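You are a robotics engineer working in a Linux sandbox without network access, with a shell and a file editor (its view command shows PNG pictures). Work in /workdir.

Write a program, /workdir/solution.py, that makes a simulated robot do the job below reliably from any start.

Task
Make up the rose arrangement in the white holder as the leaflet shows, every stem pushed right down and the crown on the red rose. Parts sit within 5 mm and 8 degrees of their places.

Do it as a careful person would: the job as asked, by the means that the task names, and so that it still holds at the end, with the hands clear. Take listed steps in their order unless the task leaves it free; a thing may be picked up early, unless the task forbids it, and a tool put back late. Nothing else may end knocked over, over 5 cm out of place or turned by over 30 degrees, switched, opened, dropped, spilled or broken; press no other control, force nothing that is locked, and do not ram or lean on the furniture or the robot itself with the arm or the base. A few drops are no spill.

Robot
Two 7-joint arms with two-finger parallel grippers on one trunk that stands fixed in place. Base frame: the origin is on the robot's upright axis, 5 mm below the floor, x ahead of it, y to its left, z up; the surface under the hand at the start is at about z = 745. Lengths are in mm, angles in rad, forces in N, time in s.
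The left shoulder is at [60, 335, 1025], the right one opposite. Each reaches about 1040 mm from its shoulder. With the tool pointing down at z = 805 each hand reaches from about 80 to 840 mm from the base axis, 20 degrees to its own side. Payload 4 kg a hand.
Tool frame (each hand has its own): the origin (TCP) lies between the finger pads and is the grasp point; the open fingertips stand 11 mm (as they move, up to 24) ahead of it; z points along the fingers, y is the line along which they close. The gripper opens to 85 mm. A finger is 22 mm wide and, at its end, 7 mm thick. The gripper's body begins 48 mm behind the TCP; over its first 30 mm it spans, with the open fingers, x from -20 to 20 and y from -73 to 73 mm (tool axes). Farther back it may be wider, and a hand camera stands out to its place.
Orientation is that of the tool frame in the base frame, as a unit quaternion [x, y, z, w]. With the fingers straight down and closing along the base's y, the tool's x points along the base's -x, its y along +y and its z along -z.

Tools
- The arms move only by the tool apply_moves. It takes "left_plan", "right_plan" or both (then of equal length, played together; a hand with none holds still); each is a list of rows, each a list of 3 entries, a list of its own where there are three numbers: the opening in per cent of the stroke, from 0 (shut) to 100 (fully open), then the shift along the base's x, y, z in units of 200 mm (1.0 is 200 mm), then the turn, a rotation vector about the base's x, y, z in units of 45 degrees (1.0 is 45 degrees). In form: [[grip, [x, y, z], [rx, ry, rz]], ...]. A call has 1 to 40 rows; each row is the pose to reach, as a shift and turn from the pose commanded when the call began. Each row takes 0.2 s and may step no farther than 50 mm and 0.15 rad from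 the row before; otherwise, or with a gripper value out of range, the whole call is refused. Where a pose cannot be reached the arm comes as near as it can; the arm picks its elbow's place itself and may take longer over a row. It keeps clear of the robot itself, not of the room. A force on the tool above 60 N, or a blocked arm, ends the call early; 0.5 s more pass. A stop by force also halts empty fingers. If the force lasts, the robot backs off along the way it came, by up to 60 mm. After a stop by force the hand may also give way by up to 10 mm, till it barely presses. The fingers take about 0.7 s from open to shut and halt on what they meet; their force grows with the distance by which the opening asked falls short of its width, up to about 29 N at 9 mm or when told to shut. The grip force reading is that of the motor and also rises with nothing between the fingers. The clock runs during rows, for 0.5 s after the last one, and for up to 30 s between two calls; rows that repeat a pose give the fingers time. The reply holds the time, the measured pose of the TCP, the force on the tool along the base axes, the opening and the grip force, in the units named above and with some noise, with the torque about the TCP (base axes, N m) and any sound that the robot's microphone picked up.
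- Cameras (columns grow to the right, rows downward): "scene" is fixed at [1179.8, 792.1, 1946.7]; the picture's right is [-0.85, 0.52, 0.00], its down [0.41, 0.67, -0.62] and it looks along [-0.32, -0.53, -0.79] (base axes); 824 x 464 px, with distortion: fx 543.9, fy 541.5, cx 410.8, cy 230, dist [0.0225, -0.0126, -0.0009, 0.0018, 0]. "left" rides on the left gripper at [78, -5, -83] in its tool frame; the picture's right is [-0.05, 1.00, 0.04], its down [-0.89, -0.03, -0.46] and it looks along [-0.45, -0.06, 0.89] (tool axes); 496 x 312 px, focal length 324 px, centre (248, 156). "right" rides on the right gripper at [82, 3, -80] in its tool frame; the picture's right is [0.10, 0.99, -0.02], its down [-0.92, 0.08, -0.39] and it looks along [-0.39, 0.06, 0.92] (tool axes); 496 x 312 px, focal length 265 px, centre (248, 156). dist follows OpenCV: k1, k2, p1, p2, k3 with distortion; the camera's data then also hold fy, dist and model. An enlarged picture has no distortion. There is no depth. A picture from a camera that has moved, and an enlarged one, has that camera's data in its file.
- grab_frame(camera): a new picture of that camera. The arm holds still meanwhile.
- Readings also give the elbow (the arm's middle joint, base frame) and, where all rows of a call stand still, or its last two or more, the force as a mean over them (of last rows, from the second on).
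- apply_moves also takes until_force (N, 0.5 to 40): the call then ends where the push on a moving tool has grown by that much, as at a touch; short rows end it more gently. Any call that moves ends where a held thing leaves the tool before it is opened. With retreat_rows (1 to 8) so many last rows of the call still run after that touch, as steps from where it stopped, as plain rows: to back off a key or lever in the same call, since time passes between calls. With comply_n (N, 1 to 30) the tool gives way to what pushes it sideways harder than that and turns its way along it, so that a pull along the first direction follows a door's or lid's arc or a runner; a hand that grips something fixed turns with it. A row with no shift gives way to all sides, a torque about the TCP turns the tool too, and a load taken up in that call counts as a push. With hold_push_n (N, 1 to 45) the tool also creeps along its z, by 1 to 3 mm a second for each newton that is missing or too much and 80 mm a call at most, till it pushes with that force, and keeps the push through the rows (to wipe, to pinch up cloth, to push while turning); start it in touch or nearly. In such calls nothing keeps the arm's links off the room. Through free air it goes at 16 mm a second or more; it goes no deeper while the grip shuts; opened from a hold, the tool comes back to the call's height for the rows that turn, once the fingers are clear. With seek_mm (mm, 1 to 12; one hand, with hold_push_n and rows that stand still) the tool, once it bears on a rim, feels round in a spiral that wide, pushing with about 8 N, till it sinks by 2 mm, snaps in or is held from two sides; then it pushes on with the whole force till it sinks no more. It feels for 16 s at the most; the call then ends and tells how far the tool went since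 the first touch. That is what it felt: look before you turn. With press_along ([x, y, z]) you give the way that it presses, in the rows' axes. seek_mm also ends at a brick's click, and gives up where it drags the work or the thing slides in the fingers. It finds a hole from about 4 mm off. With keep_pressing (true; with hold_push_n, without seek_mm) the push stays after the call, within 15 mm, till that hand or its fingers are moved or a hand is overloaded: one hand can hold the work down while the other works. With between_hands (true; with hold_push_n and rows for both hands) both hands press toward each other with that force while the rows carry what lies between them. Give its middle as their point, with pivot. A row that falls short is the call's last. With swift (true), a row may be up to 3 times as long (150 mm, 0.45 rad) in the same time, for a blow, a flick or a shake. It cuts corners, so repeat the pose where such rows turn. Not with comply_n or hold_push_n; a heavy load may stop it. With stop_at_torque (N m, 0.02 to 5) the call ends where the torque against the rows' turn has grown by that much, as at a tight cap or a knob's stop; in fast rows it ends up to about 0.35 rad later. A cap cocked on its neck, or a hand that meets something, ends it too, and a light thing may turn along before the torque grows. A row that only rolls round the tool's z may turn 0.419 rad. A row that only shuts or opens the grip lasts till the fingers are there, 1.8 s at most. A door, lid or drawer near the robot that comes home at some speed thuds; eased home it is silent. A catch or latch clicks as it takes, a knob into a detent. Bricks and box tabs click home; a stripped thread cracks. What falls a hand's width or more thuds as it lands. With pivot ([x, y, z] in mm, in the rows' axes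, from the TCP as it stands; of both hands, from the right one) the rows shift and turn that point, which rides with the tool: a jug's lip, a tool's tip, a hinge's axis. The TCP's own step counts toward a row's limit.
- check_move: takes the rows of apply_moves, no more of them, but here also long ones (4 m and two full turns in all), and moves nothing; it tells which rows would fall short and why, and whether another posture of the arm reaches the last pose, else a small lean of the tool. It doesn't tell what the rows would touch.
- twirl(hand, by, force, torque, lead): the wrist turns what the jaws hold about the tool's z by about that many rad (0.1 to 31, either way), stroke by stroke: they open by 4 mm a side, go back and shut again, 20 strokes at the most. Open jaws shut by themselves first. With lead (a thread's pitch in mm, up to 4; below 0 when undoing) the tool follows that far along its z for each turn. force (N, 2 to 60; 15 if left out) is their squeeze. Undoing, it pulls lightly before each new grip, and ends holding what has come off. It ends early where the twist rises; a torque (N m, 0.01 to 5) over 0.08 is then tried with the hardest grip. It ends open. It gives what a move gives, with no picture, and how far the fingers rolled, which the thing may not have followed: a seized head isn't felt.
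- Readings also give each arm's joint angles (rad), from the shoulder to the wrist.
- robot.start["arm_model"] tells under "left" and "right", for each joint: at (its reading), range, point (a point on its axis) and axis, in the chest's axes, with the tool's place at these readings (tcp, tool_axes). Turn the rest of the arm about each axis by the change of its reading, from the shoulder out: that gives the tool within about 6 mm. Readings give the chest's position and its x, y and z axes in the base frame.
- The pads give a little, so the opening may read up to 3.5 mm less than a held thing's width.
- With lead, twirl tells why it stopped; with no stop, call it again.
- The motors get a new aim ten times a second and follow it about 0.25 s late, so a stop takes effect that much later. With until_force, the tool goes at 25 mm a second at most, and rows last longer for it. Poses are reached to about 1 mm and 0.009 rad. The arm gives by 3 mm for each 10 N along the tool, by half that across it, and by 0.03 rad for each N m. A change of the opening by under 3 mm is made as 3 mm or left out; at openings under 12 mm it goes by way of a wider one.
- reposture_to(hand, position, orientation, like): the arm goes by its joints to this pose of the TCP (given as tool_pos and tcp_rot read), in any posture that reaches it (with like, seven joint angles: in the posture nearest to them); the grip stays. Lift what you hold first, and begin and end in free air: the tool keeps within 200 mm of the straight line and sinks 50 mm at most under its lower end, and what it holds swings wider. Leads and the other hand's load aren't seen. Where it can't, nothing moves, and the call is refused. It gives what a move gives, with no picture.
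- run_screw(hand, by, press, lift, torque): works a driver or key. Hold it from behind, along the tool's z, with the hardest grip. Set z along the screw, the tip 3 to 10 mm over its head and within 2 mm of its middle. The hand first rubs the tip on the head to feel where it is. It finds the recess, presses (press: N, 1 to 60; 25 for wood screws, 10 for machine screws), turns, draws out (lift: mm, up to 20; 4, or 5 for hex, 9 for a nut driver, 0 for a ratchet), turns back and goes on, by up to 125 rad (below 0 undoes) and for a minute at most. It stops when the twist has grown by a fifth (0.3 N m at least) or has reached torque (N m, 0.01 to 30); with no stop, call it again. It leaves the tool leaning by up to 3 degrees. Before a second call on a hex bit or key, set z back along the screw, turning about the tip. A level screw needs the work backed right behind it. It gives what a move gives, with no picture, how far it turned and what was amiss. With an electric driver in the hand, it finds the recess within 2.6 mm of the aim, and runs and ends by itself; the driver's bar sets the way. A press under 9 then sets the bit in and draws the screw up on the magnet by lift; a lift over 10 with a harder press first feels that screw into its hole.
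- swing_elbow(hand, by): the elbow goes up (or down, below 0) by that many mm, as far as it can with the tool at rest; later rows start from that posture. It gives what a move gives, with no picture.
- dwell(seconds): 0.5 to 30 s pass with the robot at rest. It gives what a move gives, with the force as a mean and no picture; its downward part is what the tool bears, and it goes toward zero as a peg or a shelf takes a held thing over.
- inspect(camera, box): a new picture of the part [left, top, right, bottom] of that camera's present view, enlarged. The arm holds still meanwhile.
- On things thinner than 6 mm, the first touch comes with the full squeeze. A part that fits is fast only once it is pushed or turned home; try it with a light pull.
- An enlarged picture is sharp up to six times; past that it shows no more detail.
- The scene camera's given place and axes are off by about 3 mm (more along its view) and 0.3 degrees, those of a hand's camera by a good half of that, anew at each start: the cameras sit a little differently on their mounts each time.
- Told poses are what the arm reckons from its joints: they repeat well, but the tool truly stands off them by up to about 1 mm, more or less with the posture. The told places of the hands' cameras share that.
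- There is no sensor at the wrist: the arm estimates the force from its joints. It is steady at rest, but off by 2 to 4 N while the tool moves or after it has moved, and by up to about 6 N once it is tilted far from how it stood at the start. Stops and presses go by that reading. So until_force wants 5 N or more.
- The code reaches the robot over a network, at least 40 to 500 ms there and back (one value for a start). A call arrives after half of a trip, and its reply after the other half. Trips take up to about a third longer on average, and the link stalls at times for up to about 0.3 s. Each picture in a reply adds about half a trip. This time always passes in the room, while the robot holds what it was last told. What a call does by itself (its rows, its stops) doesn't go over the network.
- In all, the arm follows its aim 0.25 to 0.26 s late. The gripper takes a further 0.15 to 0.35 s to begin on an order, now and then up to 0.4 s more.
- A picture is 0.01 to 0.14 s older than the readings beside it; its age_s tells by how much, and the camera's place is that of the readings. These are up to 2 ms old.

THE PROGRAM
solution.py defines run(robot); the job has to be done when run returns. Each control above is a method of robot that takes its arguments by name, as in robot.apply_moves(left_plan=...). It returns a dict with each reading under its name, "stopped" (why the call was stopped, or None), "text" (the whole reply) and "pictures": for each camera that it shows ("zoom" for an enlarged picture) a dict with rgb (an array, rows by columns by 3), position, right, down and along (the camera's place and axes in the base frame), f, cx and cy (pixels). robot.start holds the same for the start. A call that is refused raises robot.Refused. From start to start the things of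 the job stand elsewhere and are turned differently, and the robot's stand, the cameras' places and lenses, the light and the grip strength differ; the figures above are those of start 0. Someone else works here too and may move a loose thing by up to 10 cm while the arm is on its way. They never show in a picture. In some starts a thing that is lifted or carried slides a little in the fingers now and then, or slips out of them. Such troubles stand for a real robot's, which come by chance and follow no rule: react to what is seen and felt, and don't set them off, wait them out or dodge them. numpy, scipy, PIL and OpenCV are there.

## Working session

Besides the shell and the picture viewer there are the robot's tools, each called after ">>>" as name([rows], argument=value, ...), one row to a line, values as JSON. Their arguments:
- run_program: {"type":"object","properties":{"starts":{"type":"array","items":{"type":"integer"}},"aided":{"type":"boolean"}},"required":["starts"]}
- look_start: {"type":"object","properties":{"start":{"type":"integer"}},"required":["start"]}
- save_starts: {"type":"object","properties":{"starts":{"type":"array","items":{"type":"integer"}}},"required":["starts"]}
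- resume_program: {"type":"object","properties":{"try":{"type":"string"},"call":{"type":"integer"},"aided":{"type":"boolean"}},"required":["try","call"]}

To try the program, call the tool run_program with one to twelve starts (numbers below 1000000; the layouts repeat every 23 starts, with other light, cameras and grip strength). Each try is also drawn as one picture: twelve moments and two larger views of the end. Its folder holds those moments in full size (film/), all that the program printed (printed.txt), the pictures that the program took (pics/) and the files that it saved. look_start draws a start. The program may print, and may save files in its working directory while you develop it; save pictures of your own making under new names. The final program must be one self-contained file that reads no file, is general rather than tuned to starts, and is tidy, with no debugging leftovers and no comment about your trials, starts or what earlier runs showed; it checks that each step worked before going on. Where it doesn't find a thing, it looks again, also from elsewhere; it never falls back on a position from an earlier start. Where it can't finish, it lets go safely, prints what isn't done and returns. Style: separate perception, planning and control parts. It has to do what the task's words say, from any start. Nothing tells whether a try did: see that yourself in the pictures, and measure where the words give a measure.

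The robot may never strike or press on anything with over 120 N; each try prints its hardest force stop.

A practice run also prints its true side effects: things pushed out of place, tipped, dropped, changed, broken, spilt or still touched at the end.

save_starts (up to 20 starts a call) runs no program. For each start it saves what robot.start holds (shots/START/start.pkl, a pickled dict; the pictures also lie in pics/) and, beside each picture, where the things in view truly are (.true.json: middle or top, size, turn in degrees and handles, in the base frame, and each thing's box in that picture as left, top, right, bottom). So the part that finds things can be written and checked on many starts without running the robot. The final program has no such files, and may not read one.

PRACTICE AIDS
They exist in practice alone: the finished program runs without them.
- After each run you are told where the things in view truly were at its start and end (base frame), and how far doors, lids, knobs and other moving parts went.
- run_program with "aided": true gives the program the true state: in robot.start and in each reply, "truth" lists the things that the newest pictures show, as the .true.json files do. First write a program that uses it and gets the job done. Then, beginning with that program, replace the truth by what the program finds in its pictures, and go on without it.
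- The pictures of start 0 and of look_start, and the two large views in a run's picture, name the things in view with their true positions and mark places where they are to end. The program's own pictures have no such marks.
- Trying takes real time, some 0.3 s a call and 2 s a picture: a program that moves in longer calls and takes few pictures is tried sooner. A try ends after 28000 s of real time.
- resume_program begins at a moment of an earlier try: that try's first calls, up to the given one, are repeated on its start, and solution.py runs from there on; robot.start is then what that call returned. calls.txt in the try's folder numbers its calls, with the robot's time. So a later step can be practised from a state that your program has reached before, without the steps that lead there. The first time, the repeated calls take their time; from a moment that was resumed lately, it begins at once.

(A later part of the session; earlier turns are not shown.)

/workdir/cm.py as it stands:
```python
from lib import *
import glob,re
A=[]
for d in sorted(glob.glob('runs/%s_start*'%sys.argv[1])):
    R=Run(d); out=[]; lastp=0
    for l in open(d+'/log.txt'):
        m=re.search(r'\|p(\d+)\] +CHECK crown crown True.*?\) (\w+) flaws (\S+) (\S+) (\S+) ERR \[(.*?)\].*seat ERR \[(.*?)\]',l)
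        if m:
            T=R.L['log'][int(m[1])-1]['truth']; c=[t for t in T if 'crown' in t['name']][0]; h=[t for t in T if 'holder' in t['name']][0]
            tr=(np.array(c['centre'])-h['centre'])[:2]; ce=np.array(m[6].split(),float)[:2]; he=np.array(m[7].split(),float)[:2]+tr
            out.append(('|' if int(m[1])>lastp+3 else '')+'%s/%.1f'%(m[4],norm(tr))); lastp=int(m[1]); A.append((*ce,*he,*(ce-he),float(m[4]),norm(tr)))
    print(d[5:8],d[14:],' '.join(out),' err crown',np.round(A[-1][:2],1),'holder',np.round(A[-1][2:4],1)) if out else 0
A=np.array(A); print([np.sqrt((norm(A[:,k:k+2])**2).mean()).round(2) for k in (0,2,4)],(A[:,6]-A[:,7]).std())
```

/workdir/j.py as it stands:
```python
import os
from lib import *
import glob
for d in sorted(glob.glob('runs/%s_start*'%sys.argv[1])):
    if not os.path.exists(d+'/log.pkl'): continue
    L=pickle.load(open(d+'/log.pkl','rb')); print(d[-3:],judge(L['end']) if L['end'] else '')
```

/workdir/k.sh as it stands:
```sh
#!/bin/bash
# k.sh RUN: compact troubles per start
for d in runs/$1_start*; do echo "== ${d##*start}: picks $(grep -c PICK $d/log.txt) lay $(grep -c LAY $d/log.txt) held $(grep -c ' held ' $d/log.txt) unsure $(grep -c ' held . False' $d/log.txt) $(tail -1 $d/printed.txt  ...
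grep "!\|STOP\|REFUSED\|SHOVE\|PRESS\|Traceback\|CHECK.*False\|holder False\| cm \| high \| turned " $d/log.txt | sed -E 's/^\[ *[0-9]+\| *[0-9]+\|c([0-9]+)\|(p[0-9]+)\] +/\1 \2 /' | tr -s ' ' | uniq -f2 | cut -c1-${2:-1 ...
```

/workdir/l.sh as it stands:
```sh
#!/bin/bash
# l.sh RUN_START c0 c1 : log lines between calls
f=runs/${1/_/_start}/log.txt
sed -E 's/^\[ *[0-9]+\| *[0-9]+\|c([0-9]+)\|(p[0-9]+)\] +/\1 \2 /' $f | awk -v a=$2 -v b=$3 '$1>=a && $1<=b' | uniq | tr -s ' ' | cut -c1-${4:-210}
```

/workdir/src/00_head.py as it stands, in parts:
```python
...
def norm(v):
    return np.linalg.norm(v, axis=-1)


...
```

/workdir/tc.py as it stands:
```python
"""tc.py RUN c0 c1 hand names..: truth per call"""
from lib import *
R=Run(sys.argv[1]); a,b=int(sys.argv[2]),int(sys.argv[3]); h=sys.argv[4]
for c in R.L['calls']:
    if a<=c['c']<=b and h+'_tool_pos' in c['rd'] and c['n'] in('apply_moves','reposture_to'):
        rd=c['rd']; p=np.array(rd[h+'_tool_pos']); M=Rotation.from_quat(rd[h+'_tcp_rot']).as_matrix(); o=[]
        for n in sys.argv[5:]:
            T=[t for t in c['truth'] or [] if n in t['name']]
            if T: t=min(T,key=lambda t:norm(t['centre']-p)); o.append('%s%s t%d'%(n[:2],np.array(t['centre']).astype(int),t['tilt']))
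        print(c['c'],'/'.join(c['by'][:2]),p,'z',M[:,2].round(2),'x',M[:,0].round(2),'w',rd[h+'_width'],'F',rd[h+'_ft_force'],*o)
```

>>> run_program(starts=[153,154,155,156,157,158,159,160,161,162,163], aided=true)

```text
start 153: the program ran to its end; ended at 1186 s after 600 calls; force stops 0; side effects: none; picture: runs/036_start153/film.png
truly, at the start (base frame, mm): flower holder middle [693.0, -167.0, 795.0], turned 134.0 degrees; pleated frill middle [911.0, 117.0, 778.0], turned 163.0 degrees; cream stem rose middle [445.0, -187.0, 795.0], turned 43.0 degrees; cream stem rose middle [352.0, -174.0, 767.0], turned 148.0 degrees; cream stem rose middle [519.0, -210.0, 795.0], turned 137.0 degrees; cream stem rose middle [465.0, -263.0, 795.0], turned 153.0 degrees; cream stem rose middle [532.0, -284.0, 795.0], turned -82.0 degrees; cream stem rose middle [481.0, -332.0, 795.0], turned -35.0 degrees; red stem rose middle [400.0, -413.0, 767.0], turned 44.0 degrees; butterfly pick middle [596.0, -309.0, 819.0], turned -137.0 degrees; butterfly pick middle [544.0, -356.0, 819.0], turned -137.0 degrees; butterfly pick middle [491.0, -404.0, 819.0], turned -137.0 degrees; little crown middle [549.0, 5.0, 754.0], turned -108.0 degrees; stem block middle [479.0, -278.0, 763.0], turned -137.0 degrees; rose arrangement leaflet middle [832.0, -446.0, 869.0], turned -118.0 degrees
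truly, at the end (base frame, mm): flower holder middle [693.0, -166.0, 795.0], turned 134.0 degrees; pleated frill middle [694.0, -165.0, 851.0], turned 132.0 degrees; cream stem rose middle [679.0, -220.0, 848.0], turned 5.0 degrees; cream stem rose middle [639.0, -180.0, 848.0], turned 87.0 degrees; cream stem rose middle [731.0, -205.0, 848.0], turned 109.0 degrees; cream stem rose middle [709.0, -114.0, 848.0], turned -177.0 degrees; cream stem rose middle [746.0, -152.0, 848.0], turned -129.0 degrees; cream stem rose middle [654.0, -126.0, 848.0], turned -13.0 degrees; red stem rose middle [691.0, -165.0, 861.0], turned 25.0 degrees; butterfly pick middle [757.0, -184.0, 872.0], turned -105.0 degrees; butterfly pick middle [677.0, -101.0, 872.0], turned 13.0 degrees; butterfly pick middle [645.0, -214.0, 872.0], turned -44.0 degrees; little crown middle [691.0, -164.0, 917.0], turned -76.0 degrees
The arrangement is complete.

start 154: the program ran to its end; ended at 1210 s after 712 calls; force stops 0; side effects: none; picture: runs/036_start154/film.png
truly, at the start (base frame, mm): flower holder middle [585.0, 476.0, 801.0], turned -94.0 degrees; pleated frill middle [564.0, 765.0, 784.0], turned -120.0 degrees; cream stem rose middle [330.0, 291.0, 773.0], turned 45.0 degrees; cream stem rose middle [329.0, 99.0, 773.0], turned -171.0 degrees; cream stem rose middle [456.0, 343.0, 773.0], turned -82.0 degrees; cream stem rose middle [558.0, 130.0, 801.0], turned -151.0 degrees; cream stem rose middle [630.0, 138.0, 801.0], turned -66.0 degrees; cream stem rose middle [605.0, 73.0, 801.0], turned -10.0 degrees; red stem rose middle [532.0, 58.0, 814.0], turned -92.0 degrees; butterfly pick middle [703.0, 146.0, 824.0], turned -112.0 degrees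; butterfly pick middle [678.0, 81.0, 824.0], turned -112.0 degrees; butterfly pick middle [652.0, 16.0, 824.0], turned -112.0 degrees; little crown middle [394.0, 498.0, 761.0], turned -35.0 degrees
truly, at the end (base frame, mm): flower holder middle [585.0, 476.0, 801.0], turned -94.0 degrees; pleated frill middle [585.0, 476.0, 856.0], turned -141.0 degrees; cream stem rose middle [630.0, 446.0, 854.0], turned 55.0 degrees; cream stem rose middle [539.0, 505.0, 854.0], turned 125.0 degrees; cream stem rose middle [579.0, 421.0, 854.0], turned 158.0 degrees; cream stem rose middle [536.0, 452.0, 854.0], turned -144.0 degrees; cream stem rose middle [589.0, 529.0, 854.0], turned -19.0 degrees; cream stem rose middle [632.0, 499.0, 854.0], turned 18.0 degrees; red stem rose middle [584.0, 478.0, 866.0], turned -172.0 degrees; butterfly pick middle [556.0, 536.0, 877.0], turned -155.0 degrees; butterfly pick middle [651.0, 470.0, 877.0], turned -93.0 degrees; butterfly pick middle [547.0, 420.0, 877.0], turned -35.0 degrees; little crown middle [584.0, 479.0, 921.0], turned -49.0 degrees
The arrangement is complete.

start 155: the program ran to its end; ended at 1135 s after 621 calls; force stops 0; side effects: none; picture: runs/036_start155/film.png
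truly, at the start (base frame, mm): flower holder middle [724.0, 221.0, 783.0], turned -136.0 degrees; pleated frill middle [862.0, 460.0, 766.0], turned -173.0 degrees; cream stem rose middle [538.0, 38.0, 774.0], turned 21.0 degrees; cream stem rose middle [492.0, -15.0, 774.0], turned 77.0 degrees; cream stem rose middle [619.0, 108.0, 754.0], turned -125.0 degrees; cream stem rose middle [581.0, -60.0, 784.0], turned -170.0 degrees; cream stem rose middle [835.0, 59.0, 748.0], turned 176.0 degrees; cream stem rose middle [606.0, -129.0, 784.0], turned -29.0 degrees; red stem rose middle [491.0, -196.0, 754.0], turned 57.0 degrees; butterfly pick middle [721.0, -91.0, 808.0], turned -131.0 degrees; butterfly pick middle [674.0, -146.0, 808.0], turned -131.0 degrees; butterfly pick middle [628.0, -200.0, 808.0], turned -131.0 degrees; little crown middle [580.0, 244.0, 742.0], turned 15.0 degrees; stem block middle [601.0, -74.0, 751.0], turned -131.0 degrees
truly, at the end (base frame, mm): flower holder middle [725.0, 221.0, 783.0], turned -136.0 degrees; pleated frill middle [725.0, 222.0, 840.0], turned 178.0 degrees; cream stem rose middle [778.0, 207.0, 837.0], turned 72.0 degrees; cream stem rose middle [765.0, 261.0, 837.0], turned 120.0 degrees; cream stem rose middle [685.0, 182.0, 837.0], turned 151.0 degrees; cream stem rose middle [670.0, 237.0, 837.0], turned -143.0 degrees; cream stem rose middle [712.0, 277.0, 837.0], turned -86.0 degrees; cream stem rose middle [740.0, 168.0, 837.0], turned -14.0 degrees; red stem rose middle [726.0, 223.0, 850.0], turned -82.0 degrees; butterfly pick middle [742.0, 287.0, 861.0], turned -17.0 degrees; butterfly pick middle [775.0, 172.0, 861.0], turned -135.0 degrees; butterfly pick middle [658.0, 204.0, 861.0],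 turned -76.0 degrees; little crown middle [726.0, 224.0, 907.0], turned 60.0 degrees
The arrangement is complete.

start 156: the program ran to its end; ended at 1175 s after 610 calls; force stops 0; side effects: none; picture: runs/036_start156/film.png
truly, at the start (base frame, mm): flower holder middle [675.0, -97.0, 795.0], turned 156.0 degrees; pleated frill middle [877.0, 139.0, 777.0], turned 112.0 degrees; cream stem rose middle [408.0, -107.0, 766.0], turned -31.0 degrees; cream stem rose middle [325.0, -181.0, 766.0], turned 153.0 degrees; cream stem rose middle [517.0, -188.0, 795.0], turned 140.0 degrees; cream stem rose middle [466.0, -244.0, 795.0], turned -173.0 degrees; cream stem rose middle [542.0, -262.0, 795.0], turned -79.0 degrees; cream stem rose middle [403.0, -384.0, 766.0], turned -17.0 degrees; red stem rose middle [305.0, -289.0, 766.0], turned 45.0 degrees; butterfly pick middle [612.0, -272.0, 820.0], turned -134.0 degrees; butterfly pick middle [561.0, -331.0, 819.0], turned -134.0 degrees; butterfly pick middle [512.0, -382.0, 819.0], turned -134.0 degrees; little crown middle [578.0, 48.0, 753.0], turned 48.0 degrees; stem block middle [485.0, -259.0, 762.0], turned -134.0 degrees
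truly, at the end (base frame, mm): flower holder middle [675.0, -97.0, 795.0], turned 157.0 degrees; pleated frill middle [676.0, -97.0, 852.0], turned 92.0 degrees; cream stem rose middle [727.0, -120.0, 849.0], turned 171.0 degrees; cream stem rose middle [668.0, -42.0, 849.0], turned 164.0 degrees; cream stem rose middle [720.0, -65.0, 849.0], turned -179.0 degrees; cream stem rose middle [630.0, -130.0, 849.0], turned 137.0 degrees; cream stem rose middle [623.0, -75.0, 849.0], turned 32.0 degrees; cream stem rose middle [683.0, -153.0, 849.0], turned 68.0 degrees; red stem rose middle [673.0, -96.0, 862.0], turned 50.0 degrees; butterfly pick middle [648.0, -160.0, 873.0], turned -24.0 degrees; butterfly pick middle [635.0, -41.0, 873.0], turned 38.0 degrees; butterfly pick middle [744.0, -88.0, 873.0], turned -82.0 degrees; little crown middle [673.0, -95.0, 919.0], turned 36.0 degrees
The arrangement is complete.

start 157: the program ran to its end; ended at 1001 s after 577 calls; force stops 0; side effects: none; picture: runs/036_start157/film.png
truly, at the start (base frame, mm): flower holder middle [656.0, 94.0, 790.0], turned -108.0 degrees; pleated frill middle [647.0, 434.0, 773.0], turned -65.0 degrees; cream stem rose middle [432.0, 90.0, 762.0], turned 86.0 degrees; cream stem rose middle [473.0, -122.0, 781.0], turned -6.0 degrees; cream stem rose middle [601.0, -64.0, 791.0], turned 161.0 degrees; cream stem rose middle [573.0, -134.0, 791.0], turned -152.0 degrees; cream stem rose middle [647.0, -122.0, 791.0], turned -58.0 degrees; cream stem rose middle [618.0, -192.0, 791.0], turned -11.0 degrees; red stem rose middle [546.0, -198.0, 803.0], turned -112.0 degrees; butterfly pick middle [715.0, -109.0, 815.0], turned -113.0 degrees; butterfly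 pick middle [687.0, -174.0, 815.0], turned -113.0 degrees; butterfly pick middle [660.0, -239.0, 815.0], turned -113.0 degrees; little crown middle [508.0, 149.0, 749.0], turned 53.0 degrees; stem block middle [596.0, -141.0, 758.0], turned -113.0 degrees
truly, at the end (base frame, mm): flower holder middle [656.0, 94.0, 790.0], turned -108.0 degrees; pleated frill middle [654.0, 95.0, 847.0], turned -105.0 degrees; cream stem rose middle [637.0, 42.0, 844.0], turned 47.0 degrees; cream stem rose middle [691.0, 53.0, 844.0], turned 26.0 degrees; cream stem rose middle [711.0, 106.0, 844.0], turned -164.0 degrees; cream stem rose middle [601.0, 83.0, 844.0], turned -137.0 degrees; cream stem rose middle [619.0, 135.0, 844.0], turned -23.0 degrees; cream stem rose middle [673.0, 146.0, 844.0], turned 68.0 degrees; red stem rose middle [658.0, 95.0, 857.0], turned -71.0 degrees; butterfly pick middle [605.0, 48.0, 868.0], turned 131.0 degrees; butterfly pick middle [720.0, 72.0, 868.0], turned -108.0 degrees; butterfly pick middle [643.0, 161.0, 868.0], turned -169.0 degrees; little crown middle [658.0, 95.0, 913.0], turned 73.0 degrees
The arrangement is complete.

start 158: the program ran to its end; ended at 1188 s after 597 calls; force stops 0; side effects: none; picture: runs/036_start158/film.png
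truly, at the start (base frame, mm): flower holder middle [650.0, 92.0, 782.0], turned 47.0 degrees; pleated frill middle [833.0, 394.0, 765.0], turned 126.0 degrees; cream stem rose middle [481.0, 102.0, 754.0], turned 153.0 degrees; cream stem rose middle [365.0, -55.0, 754.0], turned -38.0 degrees; cream stem rose middle [559.0, -33.0, 783.0], turned 115.0 degrees; cream stem rose middle [523.0, -93.0, 783.0], turned -159.0 degrees; cream stem rose middle [596.0, -97.0, 783.0], turned -49.0 degrees; cream stem rose middle [562.0, -156.0, 783.0], turned -19.0 degrees; red stem rose middle [418.0, -204.0, 754.0], turned 35.0 degrees; butterfly pick middle [667.0, -97.0, 806.0], turned -120.0 degrees; butterfly pick middle [632.0, -157.0, 806.0], turned -120.0 degrees; butterfly pick middle [597.0, -218.0, 806.0], turned -120.0 degrees; little crown middle [756.0, 264.0, 742.0], turned -41.0 degrees; stem block middle [544.0, -106.0, 750.0], turned -120.0 degrees
truly, at the end (base frame, mm): flower holder middle [650.0, 92.0, 782.0], turned 47.0 degrees; pleated frill middle [652.0, 91.0, 838.0], turned 87.0 degrees; cream stem rose middle [687.0, 133.0, 835.0], turned 40.0 degrees; cream stem rose middle [595.0, 104.0, 835.0], turned 125.0 degrees; cream stem rose middle [633.0, 144.0, 835.0], turned 132.0 degrees; cream stem rose middle [613.0, 51.0, 835.0], turned -142.0 degrees; cream stem rose middle [703.0, 80.0, 835.0], turned -41.0 degrees; cream stem rose middle [665.0, 38.0, 835.0], turned -1.0 degrees; red stem rose middle [648.0, 94.0, 847.0], turned 82.0 degrees; butterfly pick middle [602.0, 139.0, 858.0], turned -134.0 degrees; butterfly pick middle [636.0, 27.0, 858.0], turned 167.0 degrees; butterfly pick middle [713.0, 112.0, 858.0], turned -74.0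 degrees; little crown middle [647.0, 95.0, 903.0], turned -163.0 degrees
The arrangement is complete.

start 159: the program ran to its end; ended at 1331 s after 695 calls; force stops 0; side effects: none; picture: runs/036_start159/film.png
truly, at the start (base frame, mm): flower holder middle [740.0, -82.0, 792.0], turned -149.0 degrees; pleated frill middle [935.0, 134.0, 775.0], turned 38.0 degrees; cream stem rose middle [615.0, -78.0, 763.0], turned -145.0 degrees; cream stem rose middle [436.0, -154.0, 783.0], turned 64.0 degrees; cream stem rose middle [635.0, -162.0, 763.0], turned 39.0 degrees; cream stem rose middle [527.0, -214.0, 793.0], turned 155.0 degrees; cream stem rose middle [590.0, -254.0, 793.0], turned -122.0 degrees; cream stem rose middle [525.0, -290.0, 793.0], turned -64.0 degrees; red stem rose middle [459.0, -248.0, 805.0], turned -144.0 degrees; butterfly pick middle [642.0, -297.0, 817.0], turned -152.0 degrees; butterfly pick middle [582.0, -323.0, 816.0], turned -152.0 degrees; butterfly pick middle [516.0, -363.0, 817.0], turned -152.0 degrees; little crown middle [581.0, 83.0, 751.0], turned 1.0 degrees; stem block middle [537.0, -237.0, 760.0], turned -152.0 degrees
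truly, at the end (base frame, mm): flower holder middle [740.0, -82.0, 792.0], turned -149.0 degrees; pleated frill middle [739.0, -83.0, 849.0], turned 18.0 degrees; cream stem rose middle [693.0, -111.0, 846.0], turned 131.0 degrees; cream stem rose middle [790.0, -109.0, 846.0], turned 178.0 degrees; cream stem rose middle [788.0, -52.0, 846.0], turned 67.0 degrees; cream stem rose middle [693.0, -56.0, 846.0], turned -141.0 degrees; cream stem rose middle [738.0, -28.0, 846.0], turned -21.0 degrees; cream stem rose middle [741.0, -137.0, 846.0], turned 0.0 degrees; red stem rose middle [742.0, -82.0, 859.0], turned -131.0 degrees; butterfly pick middle [672.0, -82.0, 870.0], turned 91.0 degrees; butterfly pick middle [771.0, -23.0, 870.0], turned 148.0 degrees; butterfly pick middle [774.0, -141.0, 870.0], turned -148.0 degrees; little crown middle [743.0, -82.0, 915.0], turned -89.0 degrees
The arrangement is complete.

start 160: the program ran to its end; ended at 1149 s after 578 calls; force stops 0; side effects: none; picture: runs/036_start160/film.png
truly, at the start (base frame, mm): flower holder middle [553.0, 169.0, 797.0], turned 160.0 degrees; pleated frill middle [590.0, 455.0, 781.0], turned 128.0 degrees; cream stem rose middle [421.0, 75.0, 769.0], turned 163.0 degrees; cream stem rose middle [430.0, -157.0, 770.0], turned 102.0 degrees; cream stem rose middle [609.0, 18.0, 797.0], turned 171.0 degrees; cream stem rose middle [620.0, -54.0, 797.0], turned -120.0 degrees; cream stem rose middle [678.0, -9.0, 797.0], turned -31.0 degrees; cream stem rose middle [686.0, -77.0, 797.0], turned 20.0 degrees; red stem rose middle [620.0, -190.0, 794.0], turned -156.0 degrees; butterfly pick middle [724.0, 34.0, 820.0], turned -82.0 degrees; butterfly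 pick middle [733.0, -32.0, 820.0], turned -82.0 degrees; butterfly pick middle [742.0, -98.0, 820.0], turned -82.0 degrees; little crown middle [394.0, 182.0, 758.0], turned 148.0 degrees
truly, at the end (base frame, mm): flower holder middle [554.0, 168.0, 797.0], turned 160.0 degrees; pleated frill middle [555.0, 169.0, 850.0], turned 109.0 degrees; cream stem rose middle [594.0, 200.0, 848.0], turned -162.0 degrees; cream stem rose middle [514.0, 134.0, 848.0], turned -166.0 degrees; cream stem rose middle [602.0, 151.0, 848.0], turned 113.0 degrees; cream stem rose middle [504.0, 184.0, 848.0], turned -78.0 degrees; cream stem rose middle [562.0, 115.0, 848.0], turned -19.0 degrees; cream stem rose middle [544.0, 221.0, 848.0], turned 45.0 degrees; red stem rose middle [552.0, 169.0, 860.0], turned 71.0 degrees; butterfly pick middle [617.0, 180.0, 870.0], turned -79.0 degrees; butterfly pick middle [513.0, 217.0, 870.0], turned -138.0 degrees; butterfly pick middle [531.0, 107.0, 870.0], turned -22.0 degrees; little crown middle [553.0, 171.0, 913.0], turned -155.0 degrees
The arrangement is complete.

start 161: the program ran to its end; ended at 984 s after 551 calls; force stops 0; side effects: none; picture: runs/036_start161/film.png
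truly, at the start (base frame, mm): flower holder middle [701.0, 57.0, 795.0], turned -56.0 degrees; pleated frill middle [858.0, 329.0, 778.0], turned -150.0 degrees; cream stem rose middle [396.0, -123.0, 767.0], turned 24.0 degrees; cream stem rose middle [417.0, -298.0, 767.0], turned -133.0 degrees; cream stem rose middle [666.0, -33.0, 783.0], turned -163.0 degrees; cream stem rose middle [581.0, -195.0, 795.0], turned 162.0 degrees; cream stem rose middle [651.0, -195.0, 795.0], turned -63.0 degrees; cream stem rose middle [619.0, -256.0, 795.0], turned -6.0 degrees; red stem rose middle [548.0, -258.0, 808.0], turned -111.0 degrees; butterfly pick middle [720.0, -192.0, 818.0], turned -118.0 degrees; butterfly pick middle [688.0, -253.0, 818.0], turned -118.0 degrees; butterfly pick middle [656.0, -313.0, 818.0], turned -118.0 degrees; little crown middle [727.0, 223.0, 756.0], turned -138.0 degrees; stem block middle [599.0, -206.0, 764.0], turned -118.0 degrees
truly, at the end (base frame, mm): flower holder middle [701.0, 57.0, 795.0], turned -56.0 degrees; pleated frill middle [701.0, 57.0, 849.0], turned -169.0 degrees; cream stem rose middle [647.0, 54.0, 846.0], turned 80.0 degrees; cream stem rose middle [679.0, 10.0, 846.0], turned -152.0 degrees; cream stem rose middle [753.0, 60.0, 846.0], turned 89.0 degrees; cream stem rose middle [670.0, 100.0, 846.0], turned 176.0 degrees; cream stem rose middle [730.0, 12.0, 846.0], turned -21.0 degrees; cream stem rose middle [724.0, 103.0, 846.0], turned 26.0 degrees; red stem rose middle [699.0, 59.0, 859.0], turned -109.0 degrees; butterfly pick middle [642.0, 86.0, 869.0], turned -116.0 degrees; butterfly pick middle [706.0, -9.0, 869.0], turned -178.0 degrees; butterfly pick middle [755.0, 93.0, 869.0],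 turned -56.0 degrees; little crown middle [699.0, 60.0, 913.0], turned -100.0 degrees
The arrangement is complete.

start 162: the program ran to its end; ended at 880 s after 506 calls; force stops 0; side effects: none; picture: runs/036_start162/film.png
truly, at the start (base frame, mm): flower holder middle [530.0, 117.0, 791.0], turned -50.0 degrees; pleated frill middle [460.0, 409.0, 775.0], turned -118.0 degrees; cream stem rose middle [400.0, -77.0, 792.0], turned 99.0 degrees; cream stem rose middle [385.0, -166.0, 783.0], turned 128.0 degrees; cream stem rose middle [460.0, -32.0, 792.0], turned -148.0 degrees; cream stem rose middle [471.0, -105.0, 792.0], turned -95.0 degrees; cream stem rose middle [528.0, -54.0, 792.0], turned -63.0 degrees; cream stem rose middle [588.0, -248.0, 763.0], turned -101.0 degrees; red stem rose middle [458.0, -272.0, 763.0], turned -91.0 degrees; butterfly pick middle [583.0, -11.0, 816.0], turned -81.0 degrees; butterfly pick middle [594.0, -80.0, 816.0], turned -81.0 degrees; butterfly pick middle [605.0, -149.0, 816.0], turned -81.0 degrees; little crown middle [343.0, 134.0, 751.0], turned -75.0 degrees; stem block middle [494.0, -99.0, 760.0], turned -81.0 degrees
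truly, at the end (base frame, mm): flower holder middle [531.0, 118.0, 791.0], turned -50.0 degrees; pleated frill middle [531.0, 118.0, 847.0], turned -139.0 degrees; cream stem rose middle [568.0, 77.0, 844.0], turned 111.0 degrees; cream stem rose middle [584.0, 128.0, 844.0], turned 140.0 degrees; cream stem rose middle [513.0, 67.0, 844.0], turned -126.0 degrees; cream stem rose middle [476.0, 108.0, 844.0], turned -92.0 degrees; cream stem rose middle [548.0, 170.0, 844.0], turned 19.0 degrees; cream stem rose middle [495.0, 160.0, 844.0], turned 139.0 degrees; red stem rose middle [530.0, 116.0, 857.0], turned -29.0 degrees; butterfly pick middle [582.0, 162.0, 868.0], turned -49.0 degrees; butterfly pick middle [468.0, 141.0, 868.0], turned -112.0 degrees; butterfly pick middle [543.0, 53.0, 868.0], turned 10.0 degrees; little crown middle [529.0, 116.0, 912.0], turned -94.0 degrees
The arrangement is complete.

start 163: the program ran to its end; ended at 1115 s after 643 calls; force stops 0; side effects: none; picture: runs/036_start163/film.png
truly, at the start (base frame, mm): flower holder middle [653.0, 287.0, 794.0], turned 123.0 degrees; pleated frill middle [812.0, 531.0, 778.0], turned -151.0 degrees; cream stem rose middle [464.0, 158.0, 767.0], turned 112.0 degrees; cream stem rose middle [329.0, 38.0, 767.0], turned 88.0 degrees; cream stem rose middle [564.0, 1.0, 794.0], turned -170.0 degrees; cream stem rose middle [537.0, -59.0, 794.0], turned 173.0 degrees; cream stem rose middle [603.0, -54.0, 794.0], turned -85.0 degrees; cream stem rose middle [578.0, -118.0, 794.0], turned -12.0 degrees; red stem rose middle [509.0, -124.0, 806.0], turned -107.0 degrees; butterfly pick middle [670.0, -43.0, 817.0], turned -114.0 degrees; butterfly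 pick middle [641.0, -104.0, 817.0], turned -114.0 degrees; butterfly pick middle [614.0, -164.0, 817.0], turned -115.0 degrees; little crown middle [514.0, 356.0, 755.0], turned -62.0 degrees
truly, at the end (base frame, mm): flower holder middle [655.0, 285.0, 794.0], turned 123.0 degrees; pleated frill middle [655.0, 285.0, 847.0], turned -177.0 degrees; cream stem rose middle [679.0, 333.0, 844.0], turned 58.0 degrees; cream stem rose middle [633.0, 239.0, 844.0], turned 142.0 degrees; cream stem rose middle [603.0, 282.0, 844.0], turned -131.0 degrees; cream stem rose middle [708.0, 289.0, 844.0], turned -159.0 degrees; cream stem rose middle [627.0, 329.0, 844.0], turned -7.0 degrees; cream stem rose middle [683.0, 242.0, 844.0], turned 4.0 degrees; red stem rose middle [657.0, 284.0, 856.0], turned -44.0 degrees; butterfly pick middle [652.0, 348.0, 867.0], turned 3.0 degrees; butterfly pick middle [606.0, 254.0, 867.0], turned -56.0 degrees; butterfly pick middle [712.0, 257.0, 867.0], turned 63.0 degrees; little crown middle [657.0, 284.0, 909.0], turned -12.0 degrees
The arrangement is complete.
```

```bash
cd /workdir; python3 j.py 036 2>&1 | cut -c1-220 | head -30; python3 cm.py 036 | head -14; ./k.sh 036 170 5 | head -50; python3 cs.py '036_*' | cut -c1-130 | head -20
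```

```text
153 fri1.4/0 cre1.8/3 cre1.2/0 cre0.5/0 cre1.1/3 cre0.8/0 cre1.2/0 red2.2/4 but1.1/0y1 but0.7/1y-1 but1.3/0y2 cro2.9/4
154 fri0.9/0 cre0.4/2 cre1.7/0 cre2.4/0 cre0.4/0 cre1.1/0 cre1.9/3 red2.4/4 but0.5/0y-1 but1.5/1y1 but1.0/1y-1 cro3.3/4
155 fri1.0/0 cre1.5/0 cre1.4/0 cre0.4/0 cre1.7/0 cre2.1/3 cre1.9/3 red2.2/4 but1.9/0y-1 but2.4/2y1 but0.6/0y0 cro3.2/4
156 fri1.0/0 cre1.3/4 cre0.6/2 cre1.7/0 cre0.8/0 cre0.6/0 cre1.3/3 red2.3/4 but0.5/0y-1 but1.8/1y1 but0.9/0y1 cro2.8/4
157 fri2.2/0 cre2.0/0 cre1.9/0 cre1.3/3 cre1.2/0 cre0.3/0 cre0.4/0 red2.2/4 but0.9/0y-1 but1.2/0y0 but1.3/0y-1 cro2.2/4
158 fri2.2/0 cre1.4/2 cre2.2/4 cre1.2/0 cre1.4/4 cre0.3/0 cre2.4/3 red2.9/4 but1.7/1y-1 but1.1/0y0 but1.0/0y-1 cro4.2/4
159 fri1.4/0 cre0.7/0 cre1.6/4 cre1.6/3 cre1.7/4 cre1.7/4 cre0.4/0 red2.0/4 but1.2/0y0 but2.2/0y-3 but1.2/0y1 cro3.0/4
160 fri1.6/0 cre1.5/4 cre0.5/0 cre1.3/2 cre2.1/3 cre2.0/3 cre1.9/3 red2.2/4 but1.0/0y1 but0.5/0y2 but1.3/1y-2 cro3.2/4
161 fri0.2/0 cre1.3/4 cre1.4/0 cre1.1/2 cre1.7/3 cre1.2/4 cre1.7/2 red2.9/4 but0.5/1y0 but1.0/0y-2 but0.6/0y0 cro3.7/4
162 fri0.1/0 cre2.2/4 cre0.7/0 cre0.6/0 cre1.8/3 cre1.9/3 cre1.3/0 red2.2/3 but1.3/1y1 but0.7/0y-2 but1.0/0y0 cro2.8/3
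163 fri0.7/0 cre2.2/3 cre1.9/3 cre1.2/3 cre2.1/3 cre1.2/0 cre1.2/0 red2.5/4 but0.9/1y0 but5.9/3y1 but1.0/0y0 cro2.4/4
036 153 |4.2/4.2 4.6/4.2 |4.6/4.5 4.4/4.5 |2.9/2.8 3.3/2.8  err crown [-0.1  0.4] holder [0.3 0.1]
036 154 |3.9/3.2 4.1/3.2  err crown [-0.9 -0. ] holder [-0.8 -1.1]
036 155 |3.6/3.2 3.5/3.2  err crown [ 1.6 -0. ] holder [ 0.8 -0.1]
036 156 |3.1/2.8 3.0/2.8  err crown [ 0.  -0.3] holder [-0.2 -0.7]
036 157 |2.7/2.2 2.6/2.2  err crown [ 0.7 -0.4] holder [ 1.  -1.4]
036 158 |4.3/4.2 3.7/4.2 4.4/4.2 |4.0/4.2 4.2/4.2 4.3/4.2 3.7/4.2  err crown [ 0.1 -0.9] holder [-0.3 -0.6]
036 159 |4.3/3.0 3.8/3.0 4.0/3.0  err crown [-0.2  0.6] holder [-1.  -0.7]
036 160 |2.7/3.2 3.2/3.2  err crown [-0.2  0.4] holder [0.3 0.5]
036 161 |3.7/3.6 3.9/3.6  err crown [-0.4 -0.3] holder [ 0.  -0.4]
036 162 |3.8/2.8 4.0/2.8  err crown [-0.  0.] holder [0.  1.4]
036 163 |2.1/2.2 1.9/2.2 |2.2/2.2  err crown [ 0.2 -0.6] holder [ 0.2 -0.6]
[np.float64(0.74), np.float64(1.04), np.float64(0.79)] 0.46949370950734765
== 153: picks 15 lay 1 held 21 unsure 4 The arrangement is complete.
== 154: picks 24 lay 0 held 20 unsure 4 The arrangement is complete.
448 p110 ! NoWay there is no clear way for the left arm
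639 p156 ! Trouble the grasp on the crown failed
== 155: picks 18 lay 0 held 18 unsure 4 The arrangement is complete.
176 p46 REFUSED reposture_to it found no way there; nothing moved
239 p61 ! NoWay the cream rose lies a little otherwise
283 p69 ! Trouble the grasp on the cream rose failed
384 p94 ! NoWay the butterfly lies a little otherwise
== 156: picks 15 lay 1 held 18 unsure 4 The arrangement is complete.
204 p56 ! Trouble the cream rose isn't seen where it was
== 157: picks 14 lay 2 held 16 unsure 3 The arrangement is complete.
157 p44 STOP stopped in row 7 (left hand): the arm was blocked; the commanded pose is now the measured one []
158 p44 ! Trouble the left arm was stopped on its way: stopped in row 7 (left hand): the arm was blocked; the commanded pose is now the measured one
== 158: picks 15 lay 1 held 17 unsure 3 The arrangement is complete.
304 p74 REFUSED reposture_to it found no way there; nothing moved
== 159: picks 19 lay 1 held 19 unsure 5 The arrangement is complete.
200 p54 ! NoWay the cream rose lies a little otherwise
310 p78 SHOVE right cre(648,-180,763 t90|69/69) cost 0.0 [-50. 86.6 0. ]
343 p86 SHOVE right cre(620,-116,766 t70|72/70) cost -0.8 [ 11.9 -44.4 0. ]
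376 p94 SHOVE right cre(645,-146,759 t96|75/49) cost -2.1 [-85. 147.2 0. ]
568 p133 ! NoWay the butterfly lies a little otherwise
== 160: picks 15 lay 2 held 16 unsure 3 The arrangement is complete.
506 p119 ! Trouble the grasp on the crown failed
== 161: picks 14 lay 1 held 17 unsure 3 The arrangement is complete.
== 162: picks 16 lay 0 held 17 unsure 4 The arrangement is complete.
299 p76 ! NoWay there is no clear way for the left arm
== 163: picks 22 lay 1 held 18 unsure 4 The arrangement is complete.
395 p94 ! NoWay there is no clear way for the left arm
036 153 500 r+0-1 t0 c+2-4 | r+3+1 t4 c+10+0 y-7 | r+2+0 t4 c+4-0 | r+2+0 t3 c+3-1 | r+2+0 t3 c+4-1 | r+2+0 t3 c+4-1 | r+2+0 t3 c+
036 153 543 r+2+0 t4 c+6-1 | r+3+1 t4 c+10+0 | r+2+0 t4 c+4-0 | r+2+0 t4 c+3+1 | r+2+0 t4 c+4+0 | r+2+0 t4 c+4+0 | r+2+0 t4 c+4+0 
036 153 585 r+2+0 t4 c+4+1 | r+2+0 t4 c+9+0 | r+2+0 t3 c+1-0 | r+2+0 t3 c+1-0 | r+2+0 t4 c+3-0 | r+2+0 t4 c+3-0 | r+2+0 t4 c+3-0 =
036 154 697 r+1+1 t0 c+3+1 | r+3+0 t4 c+9-0 | r+2+1 t4 c+2+1 | r+1+0 t3 c+1+0 | r+2-1 t4 c+3-1 | r+2-1 t4 c+3-1 | r+2-1 t4 c+3-1 =
036 155 607 r+3+1 t4 c+6+2 | r+3+1 t4 c+10-0 | r+2+0 t4 c+2+0 | r+2+0 t4 c+2+0 | r+2+0 t4 c+3+1 | r+2+0 t4 c+3+1 | r+2+0 t4 c+3+1 
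036 156 595 r+2+0 t3 c+5-1 | r+2+0 t4 c+10+0 | r+2-1 t4 c+2-1 | r+2-1 t4 c+2-2 | r+2-1 t4 c+2-2 | r+2-1 t4 c+2-2 | r+2-1 t4 c+2-2 
036 157 561 r+2-0 t3 c+5+1 | r+2-0 t4 c+9+0 | r+2-0 t4 c+4-1 | r+2-0 t4 c+2-0 | r+2+1 t4 c+2+1 | r+2+1 t4 c+2+1 | r+2+1 t4 c+2+1 =
036 158 546 r+2+1 t3 c+5+2 | r+3+1 t4 c+9+0 | r+2+0 t4 c+3+1 | r+2+0 t4 c+3+1 | r+3+1 t4 c+4+1 | r+3+1 t4 c+4+1 | r+3+1 t4 c+4+1 =
036 159 677 r+2-0 t3 c+5+0 | r+3-0 t4 c+9-0 | r+2-0 t4 c+2-0 | r+2-0 t4 c+2-0 | r+2-0 t4 c+3-0 | r+2-0 t4 c+3-0 | r+2-0 t4 c+3-0 =
036 160 563 r+3+1 t4 c+5+1 | r+3+1 t4 c+10-0 | r+2+1 t4 c+2+1 | r+3+1 t3 c+2-0 | r+2-0 t4 c+2-2 | r+2-0 t4 c+2-2 | r+2-0 t4 c+2-2 
036 161 536 r+1+0 t3 c+6-1 | r+3+0 t4 c+9-0 | r+3+0 t4 c+4-0 | r+3+0 t4 c+2-1 | r+3+0 t4 c+4-0 | r+3+0 t4 c+4-0 | r+3+0 t4 c+4-0 =
036 162 491 r+2+0 t3 c+6+1 | r+2+0 t4 c+10-0 | r+2+0 t4 c+3-0 | r+2+0 t3 c+3-0 | r+2+0 t3 c+3-0 | r+2+0 t3 c+3-0 | r+2+0 t3 c+3-0 
036 163 603 r+1-0 t2 c+4-2 | r+2+0 t4 c+9+0 | r+3-1 t4 c+2-1 | r+3-1 t4 c+2-1 | r+2+0 t4 c+2+0 | r+2+0 t4 c+2+0 | r+2+0 t4 c+2+0 =
```

```bash
cd /workdir && grep "CHECK butterfly\|STRAIGHTEN\|CHECK crown" runs/036_start163/log.txt | sed -E 's/^\[ *[0-9]+\| *[0-9]+\|c([0-9]+)\|(p[0-9]+)\] +/\1 \2 /' | tr -s ' ' | cut -c1-190 | tail -32; cat j.py
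```

```text
394 p94 CHECK butterfly 8 True but^(600,252,914 t0|75/61) None flaws -0.0 0.7 1.7 ERR [-1.1 0.5 -0.4] tilt 0.4/0 yaw 1 | seat ERR [-1.2 0.2 -0.4] tilt 0.0/0 yaw -0
435 p102 CHECK butterfly 9 True but^(704,260,914 t3|76/50) leaning flaws -0.2 6.4 4.3 ERR [-0.4 0. -0.5] tilt 3.9/4 yaw -1 | seat ERR [ 2.3 -1.5 -0.4] tilt 0.0/4 yaw 1
438 p104 CHECK butterfly 9 True but^(704,260,914 t3|76/57) leaning flaws -0.3 6.2 4.7 ERR [-0.2 0.1 -0.6] tilt 3.8/4 yaw -2 | seat ERR [ 2.6 -1.1 -0.4] tilt 0.0/4 yaw 1
438 p104 STRAIGHTEN 9
454 p107 CHECK butterfly 9 True but^(709,258,914 t0|77/72) None flaws -0.0 1.3 0.8 ERR [-0.3 -0.2 -0.4] tilt 0.8/0 yaw -1 | seat ERR [ 0.3 -0.5 -0.4] tilt 0.0/0 yaw -1
565 p134 CHECK butterfly 7 True but^(649,348,914 t0|80/70) None flaws -0.3 1.7 1.3 ERR [ 0.3 0.6 -0.7] tilt 1.0/1 yaw 0 | seat ERR [ 0.6 1.4 -0.4] tilt 0.0/1 yaw -0
568 p136 CHECK butterfly 8 True but^(599,251,914 t0|63/54) None flaws -0.3 0.6 0.3 ERR [-1.4 -0.8 -0.7] tilt 0.2/0 yaw -1 | seat ERR [-1.1 -0.8 -0.4] tilt 0.0/0 yaw -1
568 p136 CHECK butterfly 9 True but^(710,256,913 t0|71/71) None flaws -0.5 0.5 0.9 ERR [ 0.4 -1.5 -0.9] tilt 0.4/0 yaw -0 | seat ERR [ 0.6 -1.6 -0.4] tilt 0.0/0 yaw -1
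568 p136 CHECK butterfly 7 True but^(650,349,914 t0|80/51) None flaws -0.3 0.6 0.4 ERR [ 0.6 0.4 -0.7] tilt 0.3/1 yaw -1 | seat ERR [ 0.8 0.7 -0.4] tilt 0.0/1 yaw -0
612 p147 CHECK crown crown True cro^(657,283,909 t3|82/81) None flaws 0.2 2.1 3.4 ERR [ 0.2 -0.3 0.4] tilt 3.4/4 | seat ERR [-1.7 0.6 0.2] tilt 0.0/4
615 p149 CHECK butterfly 8 True but^(604,252,913 t2|63/40) None flaws -0.4 4.1 2.7 ERR [-3.1 -2.6 -0.8] tilt 2.5/3 yaw -2 | seat ERR [-4.5 -3.9 -0.4] tilt 0.0/3 yaw -1
615 p149 CHECK butterfly 9 True but^(711,255,913 t0|75/74) None flaws -0.5 1.0 0.8 ERR [-0.2 -1.5 -0.8] tilt 0.7/0 yaw 0 | seat ERR [ 0.2 -1.7 -0.4] tilt 0.0/0 yaw -0
615 p149 CHECK butterfly 7 True but^(650,354,913 t4|80/78) leaning flaws -0.7 6.8 4.3 ERR [ 1.2 -3.3 -1. ] tilt 4.1/4 yaw 1 | seat ERR [ 2.3 -6.5 -0.4] tilt 0.0/4 yaw -0
615 p149 CHECK crown crown True cro^(657,283,909 t3|83/80) None flaws 0.3 1.9 3.5 ERR [ 0. -0.3 0.5] tilt 3.5/4 | seat ERR [-1.7 0.6 0.2] tilt 0.0/4
618 p151 CHECK butterfly 7 True but^(650,355,913 t4|81/73) leaning flaws -0.4 8.0 4.9 ERR [ 1.1 -3.2 -0.7] tilt 4.9/4 yaw 0 | seat ERR [ 2.2 -7.1 -0.4] tilt 0.0/4 yaw -0
622 p153 CHECK butterfly 7 True but^(650,355,913 t4|79/78) leaning flaws -0.5 6.8 4.1 ERR [ 1.4 -3. -0.8] tilt 4.1/4 yaw -0 | seat ERR [ 2.5 -6.2 -0.4] tilt 0.0/4 yaw -0
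622 p153 STRAIGHTEN 7
637 p156 CHECK butterfly 7 True but^(651,348,914 t0|81/67) None flaws -0.3 0.8 1.1 ERR [-0.1 0.3 -0.7] tilt 0.5/1 yaw 1 | seat ERR [ 0.1 0.7 -0.4] tilt 0.0/1 yaw -0
640 p158 CHECK butterfly 8 True but^(604,252,914 t2|66/48) None flaws -0.2 4.1 2.5 ERR [-3.3 -2.6 -0.5] tilt 2.5/3 yaw -2 | seat ERR [-4.6 -4.1 -0.4] tilt 0.0/3 yaw -1
640 p158 CHECK butterfly 9 True but^(711,256,914 t0|77/76) None flaws -0.3 1.4 0.9 ERR [-0.3 -1.4 -0.7] tilt 0.9/0 yaw -0 | seat ERR [ 0. -1.9 -0.4] tilt 0.0/0 yaw -0
640 p158 CHECK butterfly 7 True but^(651,347,913 t0|80/76) None flaws -0.5 0.8 1.0 ERR [-0. -0. -0.9] tilt 0.4/1 yaw 1 | seat ERR [ 0.2 0.3 -0.4] tilt 0.0/1 yaw -0
640 p158 CHECK crown crown True cro^(657,283,908 t3|81/79) None flaws 0.1 2.2 3.4 ERR [ 0.2 -0.6 0.3] tilt 3.4/4 | seat ERR [-1.8 0.4 0.2] tilt 0.0/4
import os
from lib import *
import glob
for d in sorted(glob.glob('runs/%s_start*'%sys.argv[1])):
    if not os.path.exists(d+'/log.pkl'): continue
    L=pickle.load(open(d+'/log.pkl','rb')); print(d[-3:],judge(L['end']) if L['end'] else '')
```

```bash
cd /workdir && ./l.sh 036_154 625 690 200 | grep -v "holder\|CHECK but" | head -14; echo; ./l.sh 036_160 490 545 200 | grep -v "holder\|CHECK but" | head -12; echo; ./l.sh 036_157 140 175 200 | head -14; python3 tc.py 036_157 154 159 left cream block | cut -c1-220
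```

```text
627 p155 PICK left cro(393,497,758 t0|67/67) cost 0.1 lean 0 w53 direct True
633 p156 again cro(393,498,758 t0|79/79) 0.87 moved [-0.4 0.6 0. ] ERR [-0.7 0. -1.9] tilt 0.0/0
637 p156 shut 0.0
639 p156 ! Trouble the grasp on the crown failed
639 p156 Setback: the grasp on the crown failed.
663 p165 stock True 7 lea(957,322,1009 t0|74/40) blo(578,119,748 t0|102/85) cro(389,447,758 t0|78/68)
666 p167 PICK left cro(389,447,758 t0|78/68) cost 0.3 lean 0 w53 direct True
672 p168 again cro(388,447,758 t0|82/82) 0.89 moved [-0.4 0.5 0. ] ERR [-0.4 -0.1 -1.9] tilt 0.0/0
676 p168 shut 36.5
677 p168 seat ('crown', 0.6)
682 p170 CHECK red rose 0 True red^(582,477,899 t2|82/70) None flaws 0.5 3.0 2.3 ERR [-0.8 0.1 -0.6] tilt 2.3/0 | seat ERR [ 0.1 -1.3 -1.1] tilt 0.0/0
685 p172 held 2 True tip moved [ 0.4 0.1 -0.7] swung 0.3 ERR [-0.7 0. -0.9] tilt 0.5/0
685 p172 seat ('crown', 0.6)

494 p118 PICK left cro(395,183,756 t0|74/73) cost 0.6 lean 9 w51 direct True
500 p119 again cro(395,182,756 t0|80/80) 0.66 moved [ 0.4 -0. 0. ] ERR [ 1.9 1. -0.6] tilt 0.0/0
504 p119 shut 0.0
506 p119 ! Trouble the grasp on the crown failed
506 p119 Setback: the grasp on the crown failed.
528 p128 stock True 7 lea(977,136,1011 t0|82/64) blo(642,-48,747 t0|95/61) cro(428,245,756 t0|65/56)
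531 p130 PICK left cro(428,245,756 t0|65/56) cost 2.1 lean 19 w51 direct True
537 p131 again cro(428,245,756 t0|77/77) 0.51 moved [-0.2 -0.4 0. ] ERR [ 0.3 0.2 -0.6] tilt 0.0/0
541 p131 shut 35.5
542 p131 seat ('crown', 0.6)

144 p43 holder True [656. 94.1 842.4] 11.6 ([656.0, 94.0], -108.0)
144 p43 CHECK cream rose 4 True cre^(601,83,867 t1|92/92) None flaws 0.4 0.8 1.0 ERR [ 0.9 -0.5 1. ] tilt 1.0/0 | seat ERR [ 1. -0.9 0.6] tilt 0.0/0
144 p43 PICK left cre^(617,-196,807 t4|84/75) cost 0.1 lean 14 w59 direct True
150 p44 again cre^(617,-195,807 t4|84/79) 0.80 moved [ 0.1 0.2 -0.1] ERR [ 1.4 -4.9 -6.3] tilt 4.6/2
154 p44 push left 2.5 F [-0.2 -0.3 0.3] w 60.1
155 p44 shut 47.1
157 p44 STOP stopped in row 7 (left hand): the arm was blocked; the commanded pose is now the measured one []
158 p44 shut 47.1
158 p44 ! Trouble the left arm was stopped on its way: stopped in row 7 (left hand): the arm was blocked; the commanded pose is now the measured one
158 p44 Setback: the left arm was stopped on its way: stopped in row 7 (left hand): the arm was blocked; the commanded pose is now the measured one.
158 p44 LAY [697. 324.3 769.3]
167 p44 push left 3.3 F [ 0.3 -0.5 2.8] w 46.8
175 p46 holder True [656.4 94.1 842.4] 11.6 ([656.0, 94.0], -108.0)
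154 line/push [ 612.1 -193.1  814.5] z [ 0.32 -0.1  -0.94] x [-0.92  0.21 -0.33] w 60.1 F [-0.2, -0.3, 0.3] cr[ 618 -192  791] t2 bl[ 596 -141  758] t0
155 grip/_grasp [ 611.8 -193.   815.3] z [ 0.32 -0.1  -0.94] x [-0.92  0.21 -0.34] w 47.1 F [-0.1, 0.3, 2.6] cr[ 619 -193  791] t4 bl[ 596 -141  758] t0
156 line/take [ 615.6 -195.9  815.7] z [ 0.26 -0.07 -0.96] x [-0.94  0.22 -0.27] w 47.1 F [-3.8, 3.5, 2.1] cr[ 621 -196  791] t5 bl[ 597 -143  758] t0
157 line/take [ 611.  -190.4  826.1] z [ 0.22 -0.04 -0.97] x [-0.95  0.22 -0.22] w 47.1 F [-0.5, -0.7, 1.9] cr[ 617 -190  801] t6 bl[ 589 -138  758] t0
158 grip/_unhindered [ 610.5 -190.2  821. ] z [ 0.22 -0.04 -0.97] x [-0.95  0.22 -0.23] w 47.1 F [1.2, -2.4, 1.9] cr[ 617 -189  796] t6 bl[ 589 -138  758] t0
159 line/travel [ 608.7 -187.9  889.7] z [ 0.21 -0.03 -0.98] x [-0.95  0.22 -0.22] w 47.1 F [0.2, 0.4, 0.8] cr[ 615 -187  864] t6 bl[ 588 -136  758] t0
```

```bash
cd /workdir && cat > bm.py <<'E'
import glob,re,sys,numpy as np
from numpy.linalg import norm
A=[]
for d in sorted(sum((glob.glob('runs/%s_start*'%a) for a in sys.argv[1:]),[])):
    try: f=open(d+'/log.txt')
    except: continue
    for l in f:
        m=re.search(r'\|p(\d+)\] +CHECK butterfly (\d) True.*?\) (\w+) flaws (\S+) (\S+) (\S+) ERR \[(.*?)\] tilt (\S+)/(\d+).*seat ERR \[(.*?)\]',l)
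        if m: A.append((float(m[5]),norm(np.array(m[10].split(),float)[:2]),int(m[9]),float(m[8]),norm(np.array(m[7].split(),float)[:2])))
A=np.array(A); print(len(A))
edges=[0,1,2,2.5,3,3.4,3.8,4.2,5,6,20]
print('measured bins: n, true tilt counts 0..5, true offset >4.5, >5, max')
for a,b in zip(edges,edges[1:]):
    B=A[(A[:,0]>=a)&(A[:,0]<b)]
    print(a,b,len(B),[int((B[:,2]==t).sum()) for t in range(6)],int((B[:,1]>4.5).sum()),int((B[:,1]>5).sum()),B[:,1].max().round(1))
for t in (2,3,4,5): print(t,np.histogram(A[A[:,2]==t,1],range(0,10))[0])
E
python3 bm.py 024 025 026 028 029 035 036
```

```text
1250
measured bins: n, true tilt counts 0..5, true offset >4.5, >5, max
0 1 308 [209, 98, 1, 0, 0, 0] 0 0 3.0
1 2 389 [244, 139, 6, 0, 0, 0] 0 0 3.8
2 2.5 80 [34, 42, 4, 0, 0, 0] 0 0 4.5
2.5 3 54 [11, 33, 9, 0, 1, 0] 1 1 5.9
3 3.4 30 [4, 15, 11, 0, 0, 0] 1 0 4.6
3.4 3.8 13 [5, 1, 7, 0, 0, 0] 0 0 3.9
3.8 4.2 14 [2, 1, 5, 6, 0, 0] 2 2 6.2
4.2 5 40 [3, 2, 6, 27, 2, 0] 25 21 6.4
5 6 78 [1, 0, 8, 50, 19, 0] 62 46 8.5
6 20 244 [2, 6, 3, 37, 169, 27] 222 212 8.8
2 [ 0 26  7 11  7  7  2  0  0]
3 [ 1 11  0  5 30 52 15  5  1]
4 [ 0  0  5  2 12 59 81 26  6]
5 [0 0 0 0 0 6 6 9 6]
```

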